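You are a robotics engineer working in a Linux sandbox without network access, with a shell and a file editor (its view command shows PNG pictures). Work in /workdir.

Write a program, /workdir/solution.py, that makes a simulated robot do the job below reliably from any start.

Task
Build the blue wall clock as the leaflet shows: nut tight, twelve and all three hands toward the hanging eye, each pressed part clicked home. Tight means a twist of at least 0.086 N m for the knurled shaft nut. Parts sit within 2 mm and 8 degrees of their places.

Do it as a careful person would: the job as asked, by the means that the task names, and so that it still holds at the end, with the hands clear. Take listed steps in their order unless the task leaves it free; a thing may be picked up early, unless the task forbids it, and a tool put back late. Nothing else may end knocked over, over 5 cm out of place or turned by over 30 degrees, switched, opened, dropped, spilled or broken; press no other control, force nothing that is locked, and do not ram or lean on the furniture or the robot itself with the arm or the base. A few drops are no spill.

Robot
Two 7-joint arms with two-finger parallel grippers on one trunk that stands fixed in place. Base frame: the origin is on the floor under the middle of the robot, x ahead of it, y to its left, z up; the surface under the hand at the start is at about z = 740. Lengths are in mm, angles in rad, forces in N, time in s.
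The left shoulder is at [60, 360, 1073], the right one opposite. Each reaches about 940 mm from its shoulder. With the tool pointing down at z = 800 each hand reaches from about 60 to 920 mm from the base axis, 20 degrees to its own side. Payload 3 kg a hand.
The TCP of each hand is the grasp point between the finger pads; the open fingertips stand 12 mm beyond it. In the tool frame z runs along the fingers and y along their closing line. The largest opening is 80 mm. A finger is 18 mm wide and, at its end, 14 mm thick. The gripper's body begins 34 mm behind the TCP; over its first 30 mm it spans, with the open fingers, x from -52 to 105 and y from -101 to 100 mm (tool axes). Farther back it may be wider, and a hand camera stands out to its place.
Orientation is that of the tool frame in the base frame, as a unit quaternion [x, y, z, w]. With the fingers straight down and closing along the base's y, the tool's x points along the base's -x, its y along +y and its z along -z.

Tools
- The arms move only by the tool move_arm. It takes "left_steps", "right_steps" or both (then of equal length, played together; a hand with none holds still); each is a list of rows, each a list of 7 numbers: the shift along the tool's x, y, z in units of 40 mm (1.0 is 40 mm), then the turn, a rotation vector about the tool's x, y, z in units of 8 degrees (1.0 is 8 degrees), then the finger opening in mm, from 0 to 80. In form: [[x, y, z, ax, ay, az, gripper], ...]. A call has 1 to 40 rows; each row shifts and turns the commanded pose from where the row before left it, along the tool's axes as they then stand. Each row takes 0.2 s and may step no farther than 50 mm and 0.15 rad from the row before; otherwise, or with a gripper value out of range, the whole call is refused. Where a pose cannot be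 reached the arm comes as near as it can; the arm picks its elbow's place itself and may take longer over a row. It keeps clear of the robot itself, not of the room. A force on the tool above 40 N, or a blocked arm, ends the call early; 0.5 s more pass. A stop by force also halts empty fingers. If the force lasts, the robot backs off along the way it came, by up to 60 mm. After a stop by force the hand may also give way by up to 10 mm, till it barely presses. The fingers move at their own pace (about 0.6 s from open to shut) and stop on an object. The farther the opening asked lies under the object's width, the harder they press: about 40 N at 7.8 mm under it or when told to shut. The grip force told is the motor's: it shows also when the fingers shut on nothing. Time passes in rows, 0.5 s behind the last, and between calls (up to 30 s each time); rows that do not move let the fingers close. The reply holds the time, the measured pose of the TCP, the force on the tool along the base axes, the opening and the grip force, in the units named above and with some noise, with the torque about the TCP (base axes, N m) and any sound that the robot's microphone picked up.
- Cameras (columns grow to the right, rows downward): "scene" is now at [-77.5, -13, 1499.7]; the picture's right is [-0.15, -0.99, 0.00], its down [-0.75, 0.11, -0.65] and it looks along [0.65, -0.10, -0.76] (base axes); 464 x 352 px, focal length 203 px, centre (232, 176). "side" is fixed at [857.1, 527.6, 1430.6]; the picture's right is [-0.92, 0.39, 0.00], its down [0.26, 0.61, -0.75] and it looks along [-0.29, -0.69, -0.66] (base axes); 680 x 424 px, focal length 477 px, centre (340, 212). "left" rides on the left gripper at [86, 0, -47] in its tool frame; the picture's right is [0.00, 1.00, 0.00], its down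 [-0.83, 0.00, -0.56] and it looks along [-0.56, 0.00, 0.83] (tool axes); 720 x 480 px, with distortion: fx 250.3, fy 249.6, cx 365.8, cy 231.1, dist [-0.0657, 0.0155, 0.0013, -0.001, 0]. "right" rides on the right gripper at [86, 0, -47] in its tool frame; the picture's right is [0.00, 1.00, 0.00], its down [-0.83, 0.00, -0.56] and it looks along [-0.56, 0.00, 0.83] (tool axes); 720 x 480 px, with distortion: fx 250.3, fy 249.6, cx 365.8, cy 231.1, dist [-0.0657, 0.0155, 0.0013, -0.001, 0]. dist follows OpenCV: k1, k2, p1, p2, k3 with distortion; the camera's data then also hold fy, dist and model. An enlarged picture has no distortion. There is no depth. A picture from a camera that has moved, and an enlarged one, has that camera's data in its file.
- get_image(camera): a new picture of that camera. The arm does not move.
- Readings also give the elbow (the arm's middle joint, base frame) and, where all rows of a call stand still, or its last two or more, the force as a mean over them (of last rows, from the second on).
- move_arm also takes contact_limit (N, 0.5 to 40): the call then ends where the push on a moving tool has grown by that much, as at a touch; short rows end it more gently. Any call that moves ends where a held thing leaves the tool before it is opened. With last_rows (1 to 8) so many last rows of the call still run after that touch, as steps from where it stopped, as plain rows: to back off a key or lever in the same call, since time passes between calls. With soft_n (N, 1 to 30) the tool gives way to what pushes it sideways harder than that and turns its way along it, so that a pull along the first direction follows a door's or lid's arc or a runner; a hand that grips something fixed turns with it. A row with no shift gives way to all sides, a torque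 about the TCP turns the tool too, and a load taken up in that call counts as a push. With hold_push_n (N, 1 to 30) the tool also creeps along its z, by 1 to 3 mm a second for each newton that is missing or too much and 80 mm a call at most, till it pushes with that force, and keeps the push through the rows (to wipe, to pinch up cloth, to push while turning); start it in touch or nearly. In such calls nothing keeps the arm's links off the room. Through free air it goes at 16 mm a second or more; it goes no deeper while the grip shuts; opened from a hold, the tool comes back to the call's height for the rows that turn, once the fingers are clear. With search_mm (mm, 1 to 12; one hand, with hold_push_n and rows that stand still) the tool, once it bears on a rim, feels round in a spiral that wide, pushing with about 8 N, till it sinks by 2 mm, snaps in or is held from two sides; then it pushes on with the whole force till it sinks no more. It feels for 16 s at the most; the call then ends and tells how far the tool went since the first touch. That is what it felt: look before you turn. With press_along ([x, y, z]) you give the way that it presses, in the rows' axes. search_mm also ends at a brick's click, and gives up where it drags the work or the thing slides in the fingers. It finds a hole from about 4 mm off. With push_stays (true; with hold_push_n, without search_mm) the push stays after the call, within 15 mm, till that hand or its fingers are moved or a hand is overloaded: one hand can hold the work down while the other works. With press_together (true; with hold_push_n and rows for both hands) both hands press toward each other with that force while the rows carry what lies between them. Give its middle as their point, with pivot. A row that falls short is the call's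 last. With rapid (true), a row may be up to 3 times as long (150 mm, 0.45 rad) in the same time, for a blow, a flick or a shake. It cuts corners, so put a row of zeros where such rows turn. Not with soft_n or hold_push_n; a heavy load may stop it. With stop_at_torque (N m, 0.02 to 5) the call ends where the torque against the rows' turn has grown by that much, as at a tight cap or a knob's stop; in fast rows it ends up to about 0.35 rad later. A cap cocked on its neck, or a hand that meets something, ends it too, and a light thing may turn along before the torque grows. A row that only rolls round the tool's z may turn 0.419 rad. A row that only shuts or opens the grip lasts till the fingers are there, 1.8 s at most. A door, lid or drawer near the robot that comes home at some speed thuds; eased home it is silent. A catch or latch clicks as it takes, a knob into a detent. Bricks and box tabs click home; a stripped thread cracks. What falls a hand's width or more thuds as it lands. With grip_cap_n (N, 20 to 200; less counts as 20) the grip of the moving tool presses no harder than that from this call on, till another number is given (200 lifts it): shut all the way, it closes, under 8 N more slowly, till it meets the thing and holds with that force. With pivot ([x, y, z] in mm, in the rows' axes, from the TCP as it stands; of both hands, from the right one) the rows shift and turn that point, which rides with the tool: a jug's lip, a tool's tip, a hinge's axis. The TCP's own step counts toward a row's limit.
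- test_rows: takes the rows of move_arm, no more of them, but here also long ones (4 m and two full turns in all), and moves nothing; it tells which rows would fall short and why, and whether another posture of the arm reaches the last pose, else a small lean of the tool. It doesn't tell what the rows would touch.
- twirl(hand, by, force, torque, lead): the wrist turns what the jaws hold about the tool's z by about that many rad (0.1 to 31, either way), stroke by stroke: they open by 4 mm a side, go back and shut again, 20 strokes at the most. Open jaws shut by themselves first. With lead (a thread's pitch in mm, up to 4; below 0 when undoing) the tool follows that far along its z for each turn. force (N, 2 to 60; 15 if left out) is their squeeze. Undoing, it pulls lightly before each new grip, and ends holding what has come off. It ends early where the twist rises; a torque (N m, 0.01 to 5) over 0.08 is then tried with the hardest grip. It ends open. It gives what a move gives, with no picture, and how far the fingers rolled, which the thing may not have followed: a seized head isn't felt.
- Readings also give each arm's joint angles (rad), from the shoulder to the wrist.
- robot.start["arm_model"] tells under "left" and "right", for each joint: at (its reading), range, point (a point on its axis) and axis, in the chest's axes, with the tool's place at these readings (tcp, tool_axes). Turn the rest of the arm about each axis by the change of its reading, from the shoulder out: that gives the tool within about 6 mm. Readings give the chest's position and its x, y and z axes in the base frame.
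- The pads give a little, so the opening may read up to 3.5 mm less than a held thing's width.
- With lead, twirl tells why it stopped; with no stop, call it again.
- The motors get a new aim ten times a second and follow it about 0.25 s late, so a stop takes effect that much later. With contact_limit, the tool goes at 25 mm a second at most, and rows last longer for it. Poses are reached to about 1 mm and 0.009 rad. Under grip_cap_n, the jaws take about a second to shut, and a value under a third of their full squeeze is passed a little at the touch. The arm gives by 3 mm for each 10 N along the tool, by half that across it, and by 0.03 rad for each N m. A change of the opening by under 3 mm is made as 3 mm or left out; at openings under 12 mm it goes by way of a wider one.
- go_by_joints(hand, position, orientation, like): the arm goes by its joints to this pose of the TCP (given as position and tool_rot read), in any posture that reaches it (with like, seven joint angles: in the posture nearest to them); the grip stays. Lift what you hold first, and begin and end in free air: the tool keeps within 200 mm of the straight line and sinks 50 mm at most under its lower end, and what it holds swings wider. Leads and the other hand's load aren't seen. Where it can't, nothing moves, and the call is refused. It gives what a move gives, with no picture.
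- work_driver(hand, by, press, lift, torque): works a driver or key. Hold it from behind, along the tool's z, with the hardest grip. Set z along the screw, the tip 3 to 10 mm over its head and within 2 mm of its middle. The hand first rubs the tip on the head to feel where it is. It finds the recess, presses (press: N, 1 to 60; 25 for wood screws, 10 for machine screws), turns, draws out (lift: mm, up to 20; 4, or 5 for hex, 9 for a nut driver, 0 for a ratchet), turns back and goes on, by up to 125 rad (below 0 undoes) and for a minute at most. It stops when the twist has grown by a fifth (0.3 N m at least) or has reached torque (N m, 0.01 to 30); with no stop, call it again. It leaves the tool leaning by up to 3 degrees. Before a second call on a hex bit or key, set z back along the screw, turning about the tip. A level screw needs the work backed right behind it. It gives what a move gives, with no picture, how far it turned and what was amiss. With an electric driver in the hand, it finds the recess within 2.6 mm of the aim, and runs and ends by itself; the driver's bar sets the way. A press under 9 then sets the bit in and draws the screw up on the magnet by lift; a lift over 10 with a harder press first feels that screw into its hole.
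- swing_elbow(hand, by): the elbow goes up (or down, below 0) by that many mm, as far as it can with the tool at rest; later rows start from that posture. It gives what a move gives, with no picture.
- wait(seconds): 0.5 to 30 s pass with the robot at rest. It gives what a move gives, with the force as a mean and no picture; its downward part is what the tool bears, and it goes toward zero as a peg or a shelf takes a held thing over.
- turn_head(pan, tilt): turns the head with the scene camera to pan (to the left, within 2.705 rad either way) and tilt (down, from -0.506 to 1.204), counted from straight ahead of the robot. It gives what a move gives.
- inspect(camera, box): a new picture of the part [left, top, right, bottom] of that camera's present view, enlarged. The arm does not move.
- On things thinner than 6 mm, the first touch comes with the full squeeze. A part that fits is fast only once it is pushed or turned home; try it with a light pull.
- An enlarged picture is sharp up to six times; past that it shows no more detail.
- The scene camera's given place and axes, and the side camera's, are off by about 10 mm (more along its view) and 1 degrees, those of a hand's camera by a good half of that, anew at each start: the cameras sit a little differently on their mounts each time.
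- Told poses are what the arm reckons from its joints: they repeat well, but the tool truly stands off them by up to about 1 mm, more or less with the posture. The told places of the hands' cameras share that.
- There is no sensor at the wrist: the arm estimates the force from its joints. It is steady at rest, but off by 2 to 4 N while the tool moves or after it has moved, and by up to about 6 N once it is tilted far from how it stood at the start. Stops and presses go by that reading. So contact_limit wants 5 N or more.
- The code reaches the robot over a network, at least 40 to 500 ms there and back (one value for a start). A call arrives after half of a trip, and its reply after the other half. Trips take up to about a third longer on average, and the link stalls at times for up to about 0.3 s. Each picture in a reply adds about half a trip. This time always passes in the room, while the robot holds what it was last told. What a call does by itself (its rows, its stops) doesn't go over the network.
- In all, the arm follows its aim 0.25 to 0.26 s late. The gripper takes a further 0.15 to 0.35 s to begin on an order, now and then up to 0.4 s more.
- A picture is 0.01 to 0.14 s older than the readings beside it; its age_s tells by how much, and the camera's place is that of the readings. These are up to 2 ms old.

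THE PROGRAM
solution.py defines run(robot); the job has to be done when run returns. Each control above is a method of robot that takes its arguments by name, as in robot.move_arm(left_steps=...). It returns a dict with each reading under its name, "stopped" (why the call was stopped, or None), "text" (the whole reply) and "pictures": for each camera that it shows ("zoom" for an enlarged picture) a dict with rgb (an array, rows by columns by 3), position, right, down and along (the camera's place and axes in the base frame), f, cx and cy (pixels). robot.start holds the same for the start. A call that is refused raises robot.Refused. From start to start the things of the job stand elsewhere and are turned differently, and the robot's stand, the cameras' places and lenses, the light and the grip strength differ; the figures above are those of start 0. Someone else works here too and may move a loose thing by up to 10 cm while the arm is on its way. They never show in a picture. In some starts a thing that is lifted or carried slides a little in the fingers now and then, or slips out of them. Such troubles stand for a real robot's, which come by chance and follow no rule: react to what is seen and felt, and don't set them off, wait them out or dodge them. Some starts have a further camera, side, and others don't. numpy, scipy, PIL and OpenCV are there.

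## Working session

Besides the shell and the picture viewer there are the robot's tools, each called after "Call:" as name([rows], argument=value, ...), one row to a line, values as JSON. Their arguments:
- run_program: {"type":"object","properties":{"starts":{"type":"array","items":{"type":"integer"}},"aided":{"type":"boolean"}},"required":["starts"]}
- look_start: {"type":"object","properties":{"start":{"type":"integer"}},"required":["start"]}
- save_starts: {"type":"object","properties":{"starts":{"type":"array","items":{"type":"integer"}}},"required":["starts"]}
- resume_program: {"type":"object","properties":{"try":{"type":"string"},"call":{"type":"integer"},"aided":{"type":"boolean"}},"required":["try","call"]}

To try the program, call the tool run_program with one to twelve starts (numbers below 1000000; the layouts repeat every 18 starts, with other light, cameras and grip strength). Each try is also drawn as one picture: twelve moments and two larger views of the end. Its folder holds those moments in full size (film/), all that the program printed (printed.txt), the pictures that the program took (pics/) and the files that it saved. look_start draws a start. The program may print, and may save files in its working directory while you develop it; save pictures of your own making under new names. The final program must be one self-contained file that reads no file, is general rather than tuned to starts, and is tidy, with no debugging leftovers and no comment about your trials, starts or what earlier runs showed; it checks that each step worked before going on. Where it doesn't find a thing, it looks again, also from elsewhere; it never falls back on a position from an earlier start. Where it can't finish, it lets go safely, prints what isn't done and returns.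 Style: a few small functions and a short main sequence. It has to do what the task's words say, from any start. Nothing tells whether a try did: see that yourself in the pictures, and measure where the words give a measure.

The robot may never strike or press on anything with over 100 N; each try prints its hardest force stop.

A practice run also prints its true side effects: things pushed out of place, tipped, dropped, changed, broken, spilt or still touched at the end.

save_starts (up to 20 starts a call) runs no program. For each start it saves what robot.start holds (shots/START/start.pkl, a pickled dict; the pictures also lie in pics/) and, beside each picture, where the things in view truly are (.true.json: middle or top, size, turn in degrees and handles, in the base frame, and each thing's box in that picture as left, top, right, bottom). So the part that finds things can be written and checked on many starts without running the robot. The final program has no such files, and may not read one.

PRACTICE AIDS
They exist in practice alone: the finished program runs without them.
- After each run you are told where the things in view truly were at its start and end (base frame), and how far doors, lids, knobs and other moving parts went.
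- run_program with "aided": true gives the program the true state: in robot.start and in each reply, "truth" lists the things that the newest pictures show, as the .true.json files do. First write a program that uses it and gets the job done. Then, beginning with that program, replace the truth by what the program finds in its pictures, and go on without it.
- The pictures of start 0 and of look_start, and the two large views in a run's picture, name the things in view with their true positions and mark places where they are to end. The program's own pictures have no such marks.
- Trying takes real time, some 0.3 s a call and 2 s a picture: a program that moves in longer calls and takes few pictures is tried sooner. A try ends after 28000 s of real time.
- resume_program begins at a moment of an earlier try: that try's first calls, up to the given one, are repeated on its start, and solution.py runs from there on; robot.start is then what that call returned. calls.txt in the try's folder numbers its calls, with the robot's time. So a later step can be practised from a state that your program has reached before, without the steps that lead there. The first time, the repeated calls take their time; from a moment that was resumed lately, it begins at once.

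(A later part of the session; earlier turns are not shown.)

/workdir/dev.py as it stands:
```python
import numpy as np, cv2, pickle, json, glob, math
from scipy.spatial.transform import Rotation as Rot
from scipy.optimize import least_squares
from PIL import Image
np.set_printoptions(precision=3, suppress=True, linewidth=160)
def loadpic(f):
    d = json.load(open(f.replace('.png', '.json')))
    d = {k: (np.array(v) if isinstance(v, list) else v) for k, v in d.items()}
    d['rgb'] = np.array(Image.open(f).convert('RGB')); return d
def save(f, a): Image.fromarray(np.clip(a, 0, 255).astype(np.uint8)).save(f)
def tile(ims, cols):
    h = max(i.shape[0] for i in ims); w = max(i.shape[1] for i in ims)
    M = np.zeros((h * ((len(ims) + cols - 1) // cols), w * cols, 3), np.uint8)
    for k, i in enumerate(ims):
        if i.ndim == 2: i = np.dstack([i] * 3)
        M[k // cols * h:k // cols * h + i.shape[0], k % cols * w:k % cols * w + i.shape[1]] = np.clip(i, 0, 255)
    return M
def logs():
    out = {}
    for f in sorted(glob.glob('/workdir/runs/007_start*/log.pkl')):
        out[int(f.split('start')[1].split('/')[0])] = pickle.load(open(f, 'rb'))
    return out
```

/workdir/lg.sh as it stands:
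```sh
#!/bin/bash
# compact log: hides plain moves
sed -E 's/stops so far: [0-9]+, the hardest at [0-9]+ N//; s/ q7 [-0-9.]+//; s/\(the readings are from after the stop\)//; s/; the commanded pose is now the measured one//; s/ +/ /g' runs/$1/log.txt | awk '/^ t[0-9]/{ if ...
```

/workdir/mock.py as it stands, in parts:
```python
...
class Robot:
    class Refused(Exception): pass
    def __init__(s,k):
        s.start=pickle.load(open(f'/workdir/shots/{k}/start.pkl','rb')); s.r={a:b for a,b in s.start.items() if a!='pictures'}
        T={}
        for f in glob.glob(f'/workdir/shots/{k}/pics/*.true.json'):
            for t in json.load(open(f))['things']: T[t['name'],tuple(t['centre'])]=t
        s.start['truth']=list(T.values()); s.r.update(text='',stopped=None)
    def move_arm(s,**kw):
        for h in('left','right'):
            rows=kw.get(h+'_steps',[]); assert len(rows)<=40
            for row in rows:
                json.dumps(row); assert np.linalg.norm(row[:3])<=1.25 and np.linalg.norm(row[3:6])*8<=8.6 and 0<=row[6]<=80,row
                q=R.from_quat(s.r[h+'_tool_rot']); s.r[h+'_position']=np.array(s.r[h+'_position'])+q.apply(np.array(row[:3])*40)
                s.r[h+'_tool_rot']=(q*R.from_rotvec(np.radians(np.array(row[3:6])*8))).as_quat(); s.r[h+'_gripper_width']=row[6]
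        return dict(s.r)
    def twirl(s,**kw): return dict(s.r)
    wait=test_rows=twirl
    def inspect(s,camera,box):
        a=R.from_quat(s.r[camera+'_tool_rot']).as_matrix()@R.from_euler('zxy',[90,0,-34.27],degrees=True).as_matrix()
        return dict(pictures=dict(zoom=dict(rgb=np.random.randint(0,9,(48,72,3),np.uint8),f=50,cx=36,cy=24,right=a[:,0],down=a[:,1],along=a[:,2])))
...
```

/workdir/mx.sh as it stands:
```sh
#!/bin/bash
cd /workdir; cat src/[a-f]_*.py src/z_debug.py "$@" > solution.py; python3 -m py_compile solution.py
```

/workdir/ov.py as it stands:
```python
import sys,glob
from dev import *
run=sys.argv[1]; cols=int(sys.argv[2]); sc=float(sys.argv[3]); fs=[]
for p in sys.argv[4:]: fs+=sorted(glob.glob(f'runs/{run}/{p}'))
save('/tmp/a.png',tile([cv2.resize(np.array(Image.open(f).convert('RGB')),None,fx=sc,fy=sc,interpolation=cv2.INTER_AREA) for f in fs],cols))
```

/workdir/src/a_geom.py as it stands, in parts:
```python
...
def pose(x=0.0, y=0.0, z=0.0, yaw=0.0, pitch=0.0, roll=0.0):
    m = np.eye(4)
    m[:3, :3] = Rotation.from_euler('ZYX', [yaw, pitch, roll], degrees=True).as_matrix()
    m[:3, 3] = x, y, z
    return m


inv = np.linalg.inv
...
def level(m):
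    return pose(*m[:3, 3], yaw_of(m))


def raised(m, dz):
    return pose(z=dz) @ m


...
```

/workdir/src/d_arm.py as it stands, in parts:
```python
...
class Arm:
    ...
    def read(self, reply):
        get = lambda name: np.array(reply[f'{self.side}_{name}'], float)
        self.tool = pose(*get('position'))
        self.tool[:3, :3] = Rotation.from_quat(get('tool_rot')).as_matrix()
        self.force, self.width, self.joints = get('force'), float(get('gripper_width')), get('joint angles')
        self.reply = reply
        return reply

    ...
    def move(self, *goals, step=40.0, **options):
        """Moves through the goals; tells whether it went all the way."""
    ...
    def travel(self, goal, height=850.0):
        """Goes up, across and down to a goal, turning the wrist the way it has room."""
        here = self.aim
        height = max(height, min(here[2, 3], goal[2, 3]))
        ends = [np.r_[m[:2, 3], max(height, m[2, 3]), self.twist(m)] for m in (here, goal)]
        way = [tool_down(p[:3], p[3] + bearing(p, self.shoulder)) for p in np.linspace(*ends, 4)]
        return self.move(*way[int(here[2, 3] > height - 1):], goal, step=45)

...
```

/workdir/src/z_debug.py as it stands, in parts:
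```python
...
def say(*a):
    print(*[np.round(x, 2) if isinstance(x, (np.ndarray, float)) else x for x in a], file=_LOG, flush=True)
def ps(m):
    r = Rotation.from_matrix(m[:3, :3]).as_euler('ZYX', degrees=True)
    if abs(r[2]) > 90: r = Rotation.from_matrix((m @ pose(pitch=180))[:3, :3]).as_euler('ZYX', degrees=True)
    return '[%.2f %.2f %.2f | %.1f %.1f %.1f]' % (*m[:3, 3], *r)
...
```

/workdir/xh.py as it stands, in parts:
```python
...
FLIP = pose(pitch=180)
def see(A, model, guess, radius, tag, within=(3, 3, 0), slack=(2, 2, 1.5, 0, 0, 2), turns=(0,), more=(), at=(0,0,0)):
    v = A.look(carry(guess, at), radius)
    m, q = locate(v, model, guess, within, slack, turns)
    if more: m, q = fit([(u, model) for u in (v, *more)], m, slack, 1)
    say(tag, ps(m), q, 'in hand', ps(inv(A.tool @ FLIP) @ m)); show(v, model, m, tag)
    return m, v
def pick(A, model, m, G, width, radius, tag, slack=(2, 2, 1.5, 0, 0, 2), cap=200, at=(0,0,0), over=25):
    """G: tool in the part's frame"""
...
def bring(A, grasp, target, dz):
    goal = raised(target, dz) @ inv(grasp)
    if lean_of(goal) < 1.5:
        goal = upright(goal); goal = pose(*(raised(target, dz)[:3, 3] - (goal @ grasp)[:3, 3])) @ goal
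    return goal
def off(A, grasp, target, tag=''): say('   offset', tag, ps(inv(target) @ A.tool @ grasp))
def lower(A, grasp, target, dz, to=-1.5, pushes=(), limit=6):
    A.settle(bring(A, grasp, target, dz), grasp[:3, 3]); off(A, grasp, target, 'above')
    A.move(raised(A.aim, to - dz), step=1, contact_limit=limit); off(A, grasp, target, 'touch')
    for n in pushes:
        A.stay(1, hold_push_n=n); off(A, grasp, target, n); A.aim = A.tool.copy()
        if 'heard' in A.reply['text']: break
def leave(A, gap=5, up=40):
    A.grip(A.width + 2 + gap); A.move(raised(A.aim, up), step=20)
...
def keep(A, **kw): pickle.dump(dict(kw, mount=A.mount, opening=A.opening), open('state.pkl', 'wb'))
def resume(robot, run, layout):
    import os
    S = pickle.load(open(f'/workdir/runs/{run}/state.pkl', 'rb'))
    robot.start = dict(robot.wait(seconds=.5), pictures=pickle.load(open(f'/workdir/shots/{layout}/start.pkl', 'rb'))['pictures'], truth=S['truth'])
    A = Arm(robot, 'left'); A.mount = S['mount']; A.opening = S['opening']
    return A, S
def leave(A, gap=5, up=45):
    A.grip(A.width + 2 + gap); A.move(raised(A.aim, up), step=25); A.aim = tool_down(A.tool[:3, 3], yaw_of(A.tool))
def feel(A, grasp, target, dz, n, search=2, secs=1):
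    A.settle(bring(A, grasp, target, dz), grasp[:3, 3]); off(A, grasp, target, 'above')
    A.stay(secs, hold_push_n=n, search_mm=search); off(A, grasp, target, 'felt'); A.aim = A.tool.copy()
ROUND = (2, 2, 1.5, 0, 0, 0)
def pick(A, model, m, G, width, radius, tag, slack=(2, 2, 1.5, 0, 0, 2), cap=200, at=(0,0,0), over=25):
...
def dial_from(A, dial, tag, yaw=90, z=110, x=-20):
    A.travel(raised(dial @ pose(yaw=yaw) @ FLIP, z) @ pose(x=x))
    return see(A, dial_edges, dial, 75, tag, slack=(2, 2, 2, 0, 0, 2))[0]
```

```bash
cd /workdir && ./lg.sh 011_start12 420; grep -E 'heard|felt|search|roll' runs/011_start12/log.txt | cut -c90-500 | head; python3 ov.py 011_start12 4 .5 'o*brass[356]*' 'o*dialA*' 'o*nut[356]*'
```

```text
==== pick brass
brass1 [420.16 243.43 758.96 | -88.0 -0.0 -0.0] 0.98 in hand [-59.46 -0.27 -61.66 | -90.1 -0.5 0.1]
brass2 [420.31 243.66 759.49 | -88.0 -0.0 -0.0] 0.6 in hand [1.03 -0.81 -28.50 | -90.1 -0.5 0.1]
brass3 [420.77 243.85 759.48 | -88.0 -0.0 -0.0] 0.69 in hand [1.00 0.03 -9.72 | -90.1 -0.5 0.1]
brass4 [419.82 244.00 807.47 | -88.0 0.1 0.1] 0.62 in hand [0.94 -0.01 -9.72 | -90.2 -0.4 0.2]
dialA [592.34 95.45 765.88 | -76.0 -0.0 0.0] 0.98 in hand [-29.95 0.14 -69.85 | -90.1 -0.5 0.0]
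 offset above [-0.54 -0.32 17.20 | -0.1 0.1 0.3] w18.6/0 g21 F [-0.2 -0.5 1.2] 
 t203.1 l [590.60 98.20 777.80 | 12.9 -0.1 0.5] w18.6/0 g21 F [ 0.9 -0.3 5.5] the left tool went since the first touch: [-1.6, 2.4, 0.0] | 
 offset felt [-3.14 -0.08 2.20 | -1.3 0.1 0.3]
brass5 [594.21 99.15 766.40 | -77.3 0.1 0.3] 0.57 in hand [3.76 0.04 -11.39 | -90.3 -0.3 0.4]
brass6 [591.56 98.86 765.08 | -76.0 -0.0 0.0] 0.88 in hand [2.57 -0.18 -56.11 | -90.0 -0.4 0.1]
brass in dial [-3.50 0.06 -0.79 | -0.0 -0.0 -0.0]
==== pick nut
nut1 [421.98 188.30 760.69 | -88.0 0.0 0.0] 1.0 in hand [-61.14 -1.32 -61.75 | -90.0 -0.2 0.0]
nut2 [421.76 188.79 759.52 | -88.0 0.0 0.0] 0.61 in hand [0.55 -0.65 -31.98 | -90.0 -0.2 0.0]
nut3 [422.57 188.90 759.53 | -88.0 0.0 0.0] 0.85 in hand [0.79 0.02 -13.17 | -90.0 -0.2 0.0]
nut4 [422.35 187.92 807.94 | -88.1 0.1 0.0] 0.74 in hand [0.96 0.04 -13.16 | -90.1 -0.1 0.1]
dialB [590.93 98.17 765.73 | -75.2 -0.0 0.0] 0.99 in hand [-31.24 2.50 -69.65 | -89.4 -0.5 0.1]
 offset above [-0.70 0.55 17.00 | -0.2 0.4 0.0] w16.3/0 g43 F [0. 0.1 0.3] 
 t246.5 l [590.40 97.50 782.90 | 13.6 -0.2 0.3] w16.3/0 g44 F [-2.9 -1.8 9.4] the left tool went since the first touch: [-0.3, -0.8, -1.7] | 
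 offset felt [0.42 0.32 4.01 | -1.3 0.2 0.2]
nut5 [592.96 98.16 770.36 | -76.5 0.2 0.2] 0.71 in hand [2.61 0.01 -12.55 | -90.1 0.1 0.1]
 offset twirl [0.64 -1.66 2.79 | 179.4 -0.8 -0.6] w26.8/0 g0 F [ 0.3 -0.4 0.2] | fingers rolled: 6.301 | strokes: 3
[0.01, 0.16, -0.37]
nut6 [588.79 96.90 769.83 | 104.2 -0.8 -0.6] 0.64 in hand [1.68 0.04 -11.85 | -90.2 -0.2 0.1]
nut in dial [0.68 -2.39 4.10 | 179.4 -0.8 -0.6]
dialC [590.52 97.16 765.81 | -75.6 -0.0 -0.0] 0.97 in hand [-0.01 0.27 -15.89 | 90.0 -0.6 -0.7]
 offset twirl [-0.23 -2.89 2.39 | 177.8 -0.8 -0.6] w27.7/0 g0 F [-0.2 -0.3 1.4] | fingers rolled: 6.301 | strokes: 4
[-0.04, 0.04, -0.42]
nut6 [590.32 98.16 770.56 | 102.7 -0.8 -0.6] 0.69 in hand [-1.36 -0.02 -10.76 | -90.1 -0.2 0.1]
nut in dial [-0.15 -0.59 4.83 | 177.8 -0.8 -0.6]
dialC [589.66 97.76 766.02 | -77.8 -0.0 -0.0] 0.97 in hand [-0.57 0.27 -15.29 | 89.4 -0.6 -0.7]
 offset twirl [-0.55 -3.47 1.59 | 176.8 -0.6 -0.8] w27.7/0 g0 F [-0.9 0.4 0.3] | fingers rolled: 6.301 | strokes: 4
[-0.07, -0.02, -0.34]
nut6 [587.51 97.77 768.40 | 101.6 -0.6 -0.8] 0.64 in hand [0.91 0.08 -12.08 | -90.1 -0.1 0.2]
nut in dial [-0.50 -3.41 2.67 | 176.8 -0.6 -0.8]
dialC [589.14 97.96 765.94 | -79.3 -0.0 -0.0] 0.96 in hand [-0.68 0.25 -14.57 | 88.9 -0.5 -1.0]


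 stops so far: 1, the hardest at 40 N | fingers rolled: 6.301 | strokes: 3
 stops so far: 1, the hardest at 40 N | fingers rolled: 6.301 | strokes: 4
 stops so far: 1, the hardest at 40 N | fingers rolled: 6.301 | strokes: 4
```

View /tmp/a.png

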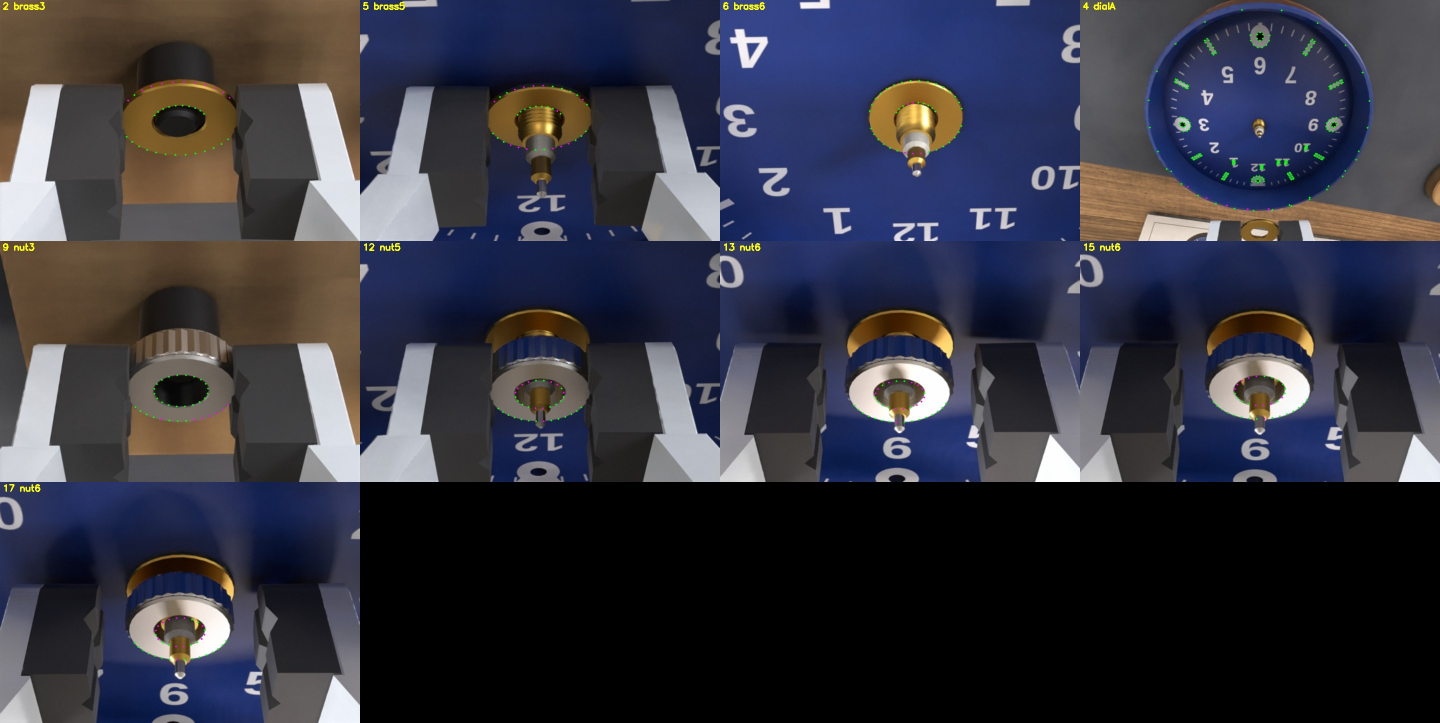

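```bash
cd /workdir && tail -4 runs/011_start12/calls.txt && cat >> xh.py <<'E'
def tr(A, name):
    rep = A.robot.get_image(camera=A.side)
    say('TRUTH', [(t['name'][:12], t['centre'], t['yaw'], t['tilt'], t['foot_top_z']) for t in rep.get('truth', []) if any(n in t['name'] for n in name.split())])
def press(A, grasp, target, levels=(8, 15, 25, 35, 40)):
    """plain rows down, force by force"""
    for n in levels:
        more = n - A.force[2]
        if more < 2: continue
        A.move(raised(A.aim, -more * .3 - (1 if n < 40 else 4)), step=1.5 if n < 40 else 2); off(A, grasp, target, n)
        if 'snap' in A.reply['text'] or 'click' in A.reply['text']: return True
def unload(A):
    A.move(raised(A.aim, max(0, A.force[2] - 2) * .3), step=4)
E
cat > x4.py <<'E'
def run(robot):
    A, S = resume(robot, '011_start12', 12)
    dial = level(S['dial']); g = S['g']; tr(A, 'nut brass')
    for k in range(2):
        A.read(robot.twirl(hand='left', by=25, lead=.75, torque=0.13)); off(A, g, dial, 'twirl'); say(A.reply['left_moment']); tr(A, 'nut brass case')
        if 'rolled: 2' not in A.reply['text']: break
    A.aim = A.tool.copy(); A.opening = 28; see(A, nut_edges, A.tool @ g, 20, 'nut6', slack=ROUND); leave(A, 0)
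    dial = dial_from(A, dial, 'dialD'); 
    dial = see(A, dial_edges, dial, 75, 'dialD', within=(8, 8, 0), turns=range(-40, 20, 3))[0]
    keep(A, dial=dial, truth=S['truth'])
    studs = [t for t in S['truth'] if t['name'] == 'hour stud']
    for k, (hour, yaw, dx) in enumerate(((0, 0, -4.5), (180, 0, 4.5), (90, -90, 4.5), (-90, -90, -4.5))):
        s = pose(*studs[k]['centre'][:2], 767)
        g = pick(A, stud_edges, s, pose(dx, 0, 7) @ FLIP, 22, 14, f'stud{k}', slack=ROUND)
        seat = lambda: dial @ pose(yaw=hour) @ pose(0, 51.05, 6, 90 - hour + yaw)
        dial = dial_from(A, dial, f'dialE{k}', 90 + yaw, 70, -30)
        A.travel(bring(A, g, seat(), 30), 810); A.move(bring(A, g, seat(), 12))
        dial, v = see(A, dial_edges, dial, 60, f'dialF{k}', within=(1, 1, 0))
        if k % 2 == 0: lower(A, g, seat(), 7.5, to=0, limit=8)
        else: feel(A, g, seat(), 7.5, 8)
        press(A, g, seat()); unload(A); leave(A, 2)
        s, v = see(A, stud_edges, seat(), 20, f'stud{k}5', slack=ROUND); say('stud in seat', ps(inv(seat()) @ s))
    tr(A, 'stud dial')
    keep(A, dial=dial, truth=S['truth'])
E
./mx.sh xh.py x4.py && cp runs/010_start12/state.pkl /tmp/s.pkl && sed -i 's/    wait=test_rows=twirl/    wait=test_rows=get_image=twirl/' mock.py && python3 mock.py 12 2>&1 | tail -5
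```

```text
156 297.8 s inspect
157 328.1 s twirl
158 328.4 s inspect
159 328.9 s inspect
                     ~~~~~~~~~~~~~~~~~~~^^^^^^^^^^^^^^^^^^^^^^^^^^^^^^^^^^^^^^^^^^^
  File "/workdir/mock.py", line 15, in move_arm
    json.dumps(row); assert np.linalg.norm(row[:3])<=1.25 and np.linalg.norm(row[3:6])*8<=8.6 and 0<=row[6]<=80,row
                            ^^^^^^^^^^^^^^^^^^^^^^^^^^^^^^^^^^^^^^^^^^^^^^^^^^^^^^^^^^^^^^^^^^^^^^^^^^^^^^^^^^^
AssertionError: [0, 0, 0, 0, 0, 0, 82.0]
```

```bash
cd /workdir && ls && cat src/a_geom.py src/d_arm.py src/z_debug.py
```

```text
__pycache__
base.py
dev.py
dialcal.pkl
dialmarks.pkl
dialmarks2.pkl
e1.py
fing.pkl
lay.py
lg.sh
lib.py
mk.sh
mock.py
mont.py
mounts.pkl
mx.sh
ov.py
pics
reach.py
runs
shots
solution.py
src
start0
t1.py
t10.py
t11.py
t12.py
t13.py
t14.py
t15.py
t16.py
t2.py
t3.py
t4.py
t5.py
t6.py
t7.py
t8.py
t9.py
x1.py
x2.py
x3.py
x4.py
xh.py
"""Builds the blue wall clock as its leaflet shows.

Each part is found roughly by its colour and then exactly by fitting a model of its edges to an
enlarged picture of a hand camera. The same fit on the fingers tells how that camera is mounted.
Lengths are in mm, angles in degrees, poses are 4 x 4 matrices. A part's own frame has z up and
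y toward twelve o'clock.
"""
import itertools
import math

import cv2
import numpy as np
from scipy import ndimage
from scipy.spatial.transform import Rotation


class Trouble(Exception):
    """A step did not work."""


# ---------------------------------------------------------------- poses

def pose(x=0.0, y=0.0, z=0.0, yaw=0.0, pitch=0.0, roll=0.0):
    m = np.eye(4)
    m[:3, :3] = Rotation.from_euler('ZYX', [yaw, pitch, roll], degrees=True).as_matrix()
    m[:3, 3] = x, y, z
    return m


inv = np.linalg.inv
norm = np.linalg.norm


def carry(m, points):
    return np.asarray(points, float) @ m[:3, :3].T + m[:3, 3]


def wrap(angle, period=360.0):
    return (angle + period / 2) % period - period / 2


def yaw_of(m):
    return math.degrees(math.atan2(-m[0, 1], m[1, 1]))


def lean_of(m):
    return math.degrees(math.acos(min(1.0, abs(m[2, 2]))))


def level(m):
    return pose(*m[:3, 3], yaw_of(m))


def raised(m, dz):
    return pose(z=dz) @ m


def tool_down(point, yaw):
    """The tool pose at a point with the fingers down; at yaw 0 its camera looks ahead."""
    return pose(*point, yaw, 180)



# ---------------------------------------------------------------- the arms

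CAMERA = pose(86.2, 0, -47.4, pitch=-34.27) @ pose(yaw=90)
REACH = 775.0


class Arm:
    """One arm with its hand camera. aim is the commanded pose of the tool, tool the measured one."""

    def __init__(self, robot, side):
        self.robot, self.side = robot, side
        self.shoulder = np.array([60.0, 360.0 if side == 'left' else -360.0])
        self.lens = robot.start['pictures'][side]
        self.mount = CAMERA
        self.opening = 80.0
        self.read(robot.start)
        self.aim = self.tool.copy()

    def read(self, reply):
        get = lambda name: np.array(reply[f'{self.side}_{name}'], float)
        self.tool = pose(*get('position'))
        self.tool[:3, :3] = Rotation.from_quat(get('tool_rot')).as_matrix()
        self.force, self.width, self.joints = get('force'), float(get('gripper_width')), get('joint angles')
        self.reply = reply
        return reply

    def rows(self, goals, step):
        """Rows that lead from the aim through the goals."""
        rows, here = [], self.aim
        for goal in goals:
            shift = goal[:3, 3] - here[:3, 3]
            turn = Rotation.from_matrix(here[:3, :3].T @ goal[:3, :3]).as_rotvec()
            n = max(1, math.ceil(norm(shift) / step), math.ceil(norm(turn) / 0.14))
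            for k in range(n):
                axes = here[:3, :3] @ Rotation.from_rotvec(turn * k / n).as_matrix()
                rows.append([*(shift @ axes / n / 40).tolist(), *(np.degrees(turn) / n / 8).tolist(), self.opening])
            here = goal
        return rows

    def play(self, rows, **options):
        return self.read(self.robot.move_arm(**{f'{self.side}_steps': rows}, **options))

    def move(self, *goals, step=40.0, **options):
        """Moves through the goals; tells whether it went all the way."""
        rows = self.rows(goals, step)
        for first in range(0, len(rows), 40):
            if self.play(rows[first:first + 40], **options)['stopped']:
                self.aim = self.tool.copy()
                return False
        self.aim = goals[-1].copy()
        return True

    def twist(self, m):
        """The wrist's angle at a pose of the tool."""
        return wrap(yaw_of(m) - bearing(m[:3, 3], self.shoulder) + 45) - 45

    def travel(self, goal, height=850.0):
        """Goes up, across and down to a goal, turning the wrist the way it has room."""
        here = self.aim
        height = max(height, min(here[2, 3], goal[2, 3]))
        ends = [np.r_[m[:2, 3], max(height, m[2, 3]), self.twist(m)] for m in (here, goal)]
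        way = [tool_down(p[:3], p[3] + bearing(p, self.shoulder)) for p in np.linspace(*ends, 4)]
        return self.move(*way[int(here[2, 3] > height - 1):], goal, step=45)

    def stay(self, seconds, **options):
        return self.play([[0, 0, 0, 0, 0, 0, self.opening]] * max(1, round(seconds / 0.2)), **options)

    def grip(self, opening, **options):
        self.opening = float(opening)
        self.stay(0.4, **options)

    def settle(self, goal, point=(0, 0, 0)):
        """Moves to a goal and corrects till a point of the tool is where it would be there."""
        self.move(goal, step=15)
        for _ in range(3):
            miss = carry(goal, point) - carry(self.tool, point)
            if np.abs(miss).max() < 0.5:
                break
            self.move(pose(*miss * (np.abs(miss) > 0.4)) @ self.aim)

    def look(self, point, radius):
        """An enlarged view of so many mm around a point."""
        q = carry(inv(self.tool @ self.mount), point)
        slope = q[:2] / max(q[2], 1.0)
        k1, k2 = self.lens['dist'][:2]
        r2 = min(slope @ slope, 3.0)
        centre = self.lens['f'] * slope * (1 + k1 * r2 + k2 * r2 ** 2) + [self.lens['cx'], self.lens['cy']]
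        half = np.array([1.5, 1.0]) * np.clip(radius * self.lens['f'] * norm(q) / q[2] ** 2, 40, 240)
        centre = centre.clip(half, [720, 480] - half)
        return self.picture(np.r_[centre - half, centre + half])

    def picture(self, box):
        zoom = self.robot.inspect(camera=self.side, box=[round(v) for v in box])['pictures']['zoom']
        axes = Rotation.from_matrix(np.c_[zoom['right'], zoom['down'], zoom['along']]).as_matrix()
        self.tool[:3, :3] = axes @ CAMERA[:3, :3].T
        return View(zoom, self.tool @ self.mount, self.tool.copy(), self.width)

    def calibrate(self):
        """Finds the camera's true place on the hand from pictures of the fingers."""
        sights = []
        for opening in (16, 50, 80):
            self.grip(opening)
            self.stay(0.4)
            view = self.picture([360 - 110 - opening, 250 - opening / 8, 360 + 110 + opening, 420 + opening * 0.7])
            view.camera, view.eye, view.tool = CAMERA, CAMERA[:3, 3], None
            sights.append((view, fingers(self.width)))
        rough, _ = locate(*sights[1], np.eye(4), (14, 14, 18), (3, 3, 3, 0.5, 0.5, 0.5), step=2)
        found, agree = fit(sights, rough, (3, 3, 3, 1, 1, 1), 1.5)
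        self.mount = inv(found) @ CAMERA
        return agree


# ---- development only
import pickle, time, re
from PIL import Image
_LOG = open('log.txt', 'w'); _N = [0]; _VIEWS = []
def say(*a):
    print(*[np.round(x, 2) if isinstance(x, (np.ndarray, float)) else x for x in a], file=_LOG, flush=True)
def ps(m):
    r = Rotation.from_matrix(m[:3, :3]).as_euler('ZYX', degrees=True)
    if abs(r[2]) > 90: r = Rotation.from_matrix((m @ pose(pitch=180))[:3, :3]).as_euler('ZYX', degrees=True)
    return '[%.2f %.2f %.2f | %.1f %.1f %.1f]' % (*m[:3, 3], *r)
_read = Arm.read
def _r(self, reply):
    _read(self, reply)
    if reply is not self.robot.start:
        _N[0] += 1
        extra = [l for l in reply['text'].split('\n') if l and not re.match(r'(time|left_|right_|chest|head |left joints|right joints|truth)', l)]
        say(f"  t{reply['time']:.1f} {self.side[0]}", ps(self.tool), 'w%.1f/%.0f' % (self.width, self.opening), 'g%.0f' % reply[self.side + '_gripper_force'], 'F', self.force.round(1), 'q7 %.2f' % self.joints[6], ' | '.join(extra)[:400])
    return reply
Arm.read = _r
_pic = Arm.picture
def _p(self, box):
    v = _pic(self, box); v.k = len(_VIEWS); _VIEWS.append(v.k); v.side = self.side
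    d = dict(v.__dict__); d['rgb'] = v.rgb.round().astype(np.uint8); pickle.dump(d, open('v%03d.pkl' % v.k, 'wb'))
    return v
Arm.picture = _p
def show(view, model, m, tag=''):
    im = view.rgb.clip(0, 255).astype(np.uint8).copy()
    E = view.edges(model, m); off, st, uv, n = view.edge_offsets(E, 3)
    for p, o, s in zip(uv, off, st):
        cv2.circle(im, tuple(np.round(p.clip(-999, 1999) * 8).astype(int)), 10, (0, 255, 0) if s > .3 and abs(o) < 1.5 else (255, 0, 255), -1, cv2.LINE_AA, 3)
    cv2.putText(im, f'{view.k} {tag}', (5, 18), 0, .6, (255, 255, 0), 2)
    Image.fromarray(im).save('o%03d_%s.jpg' % (view.k, tag.split(' ')[0]), quality=90)
```

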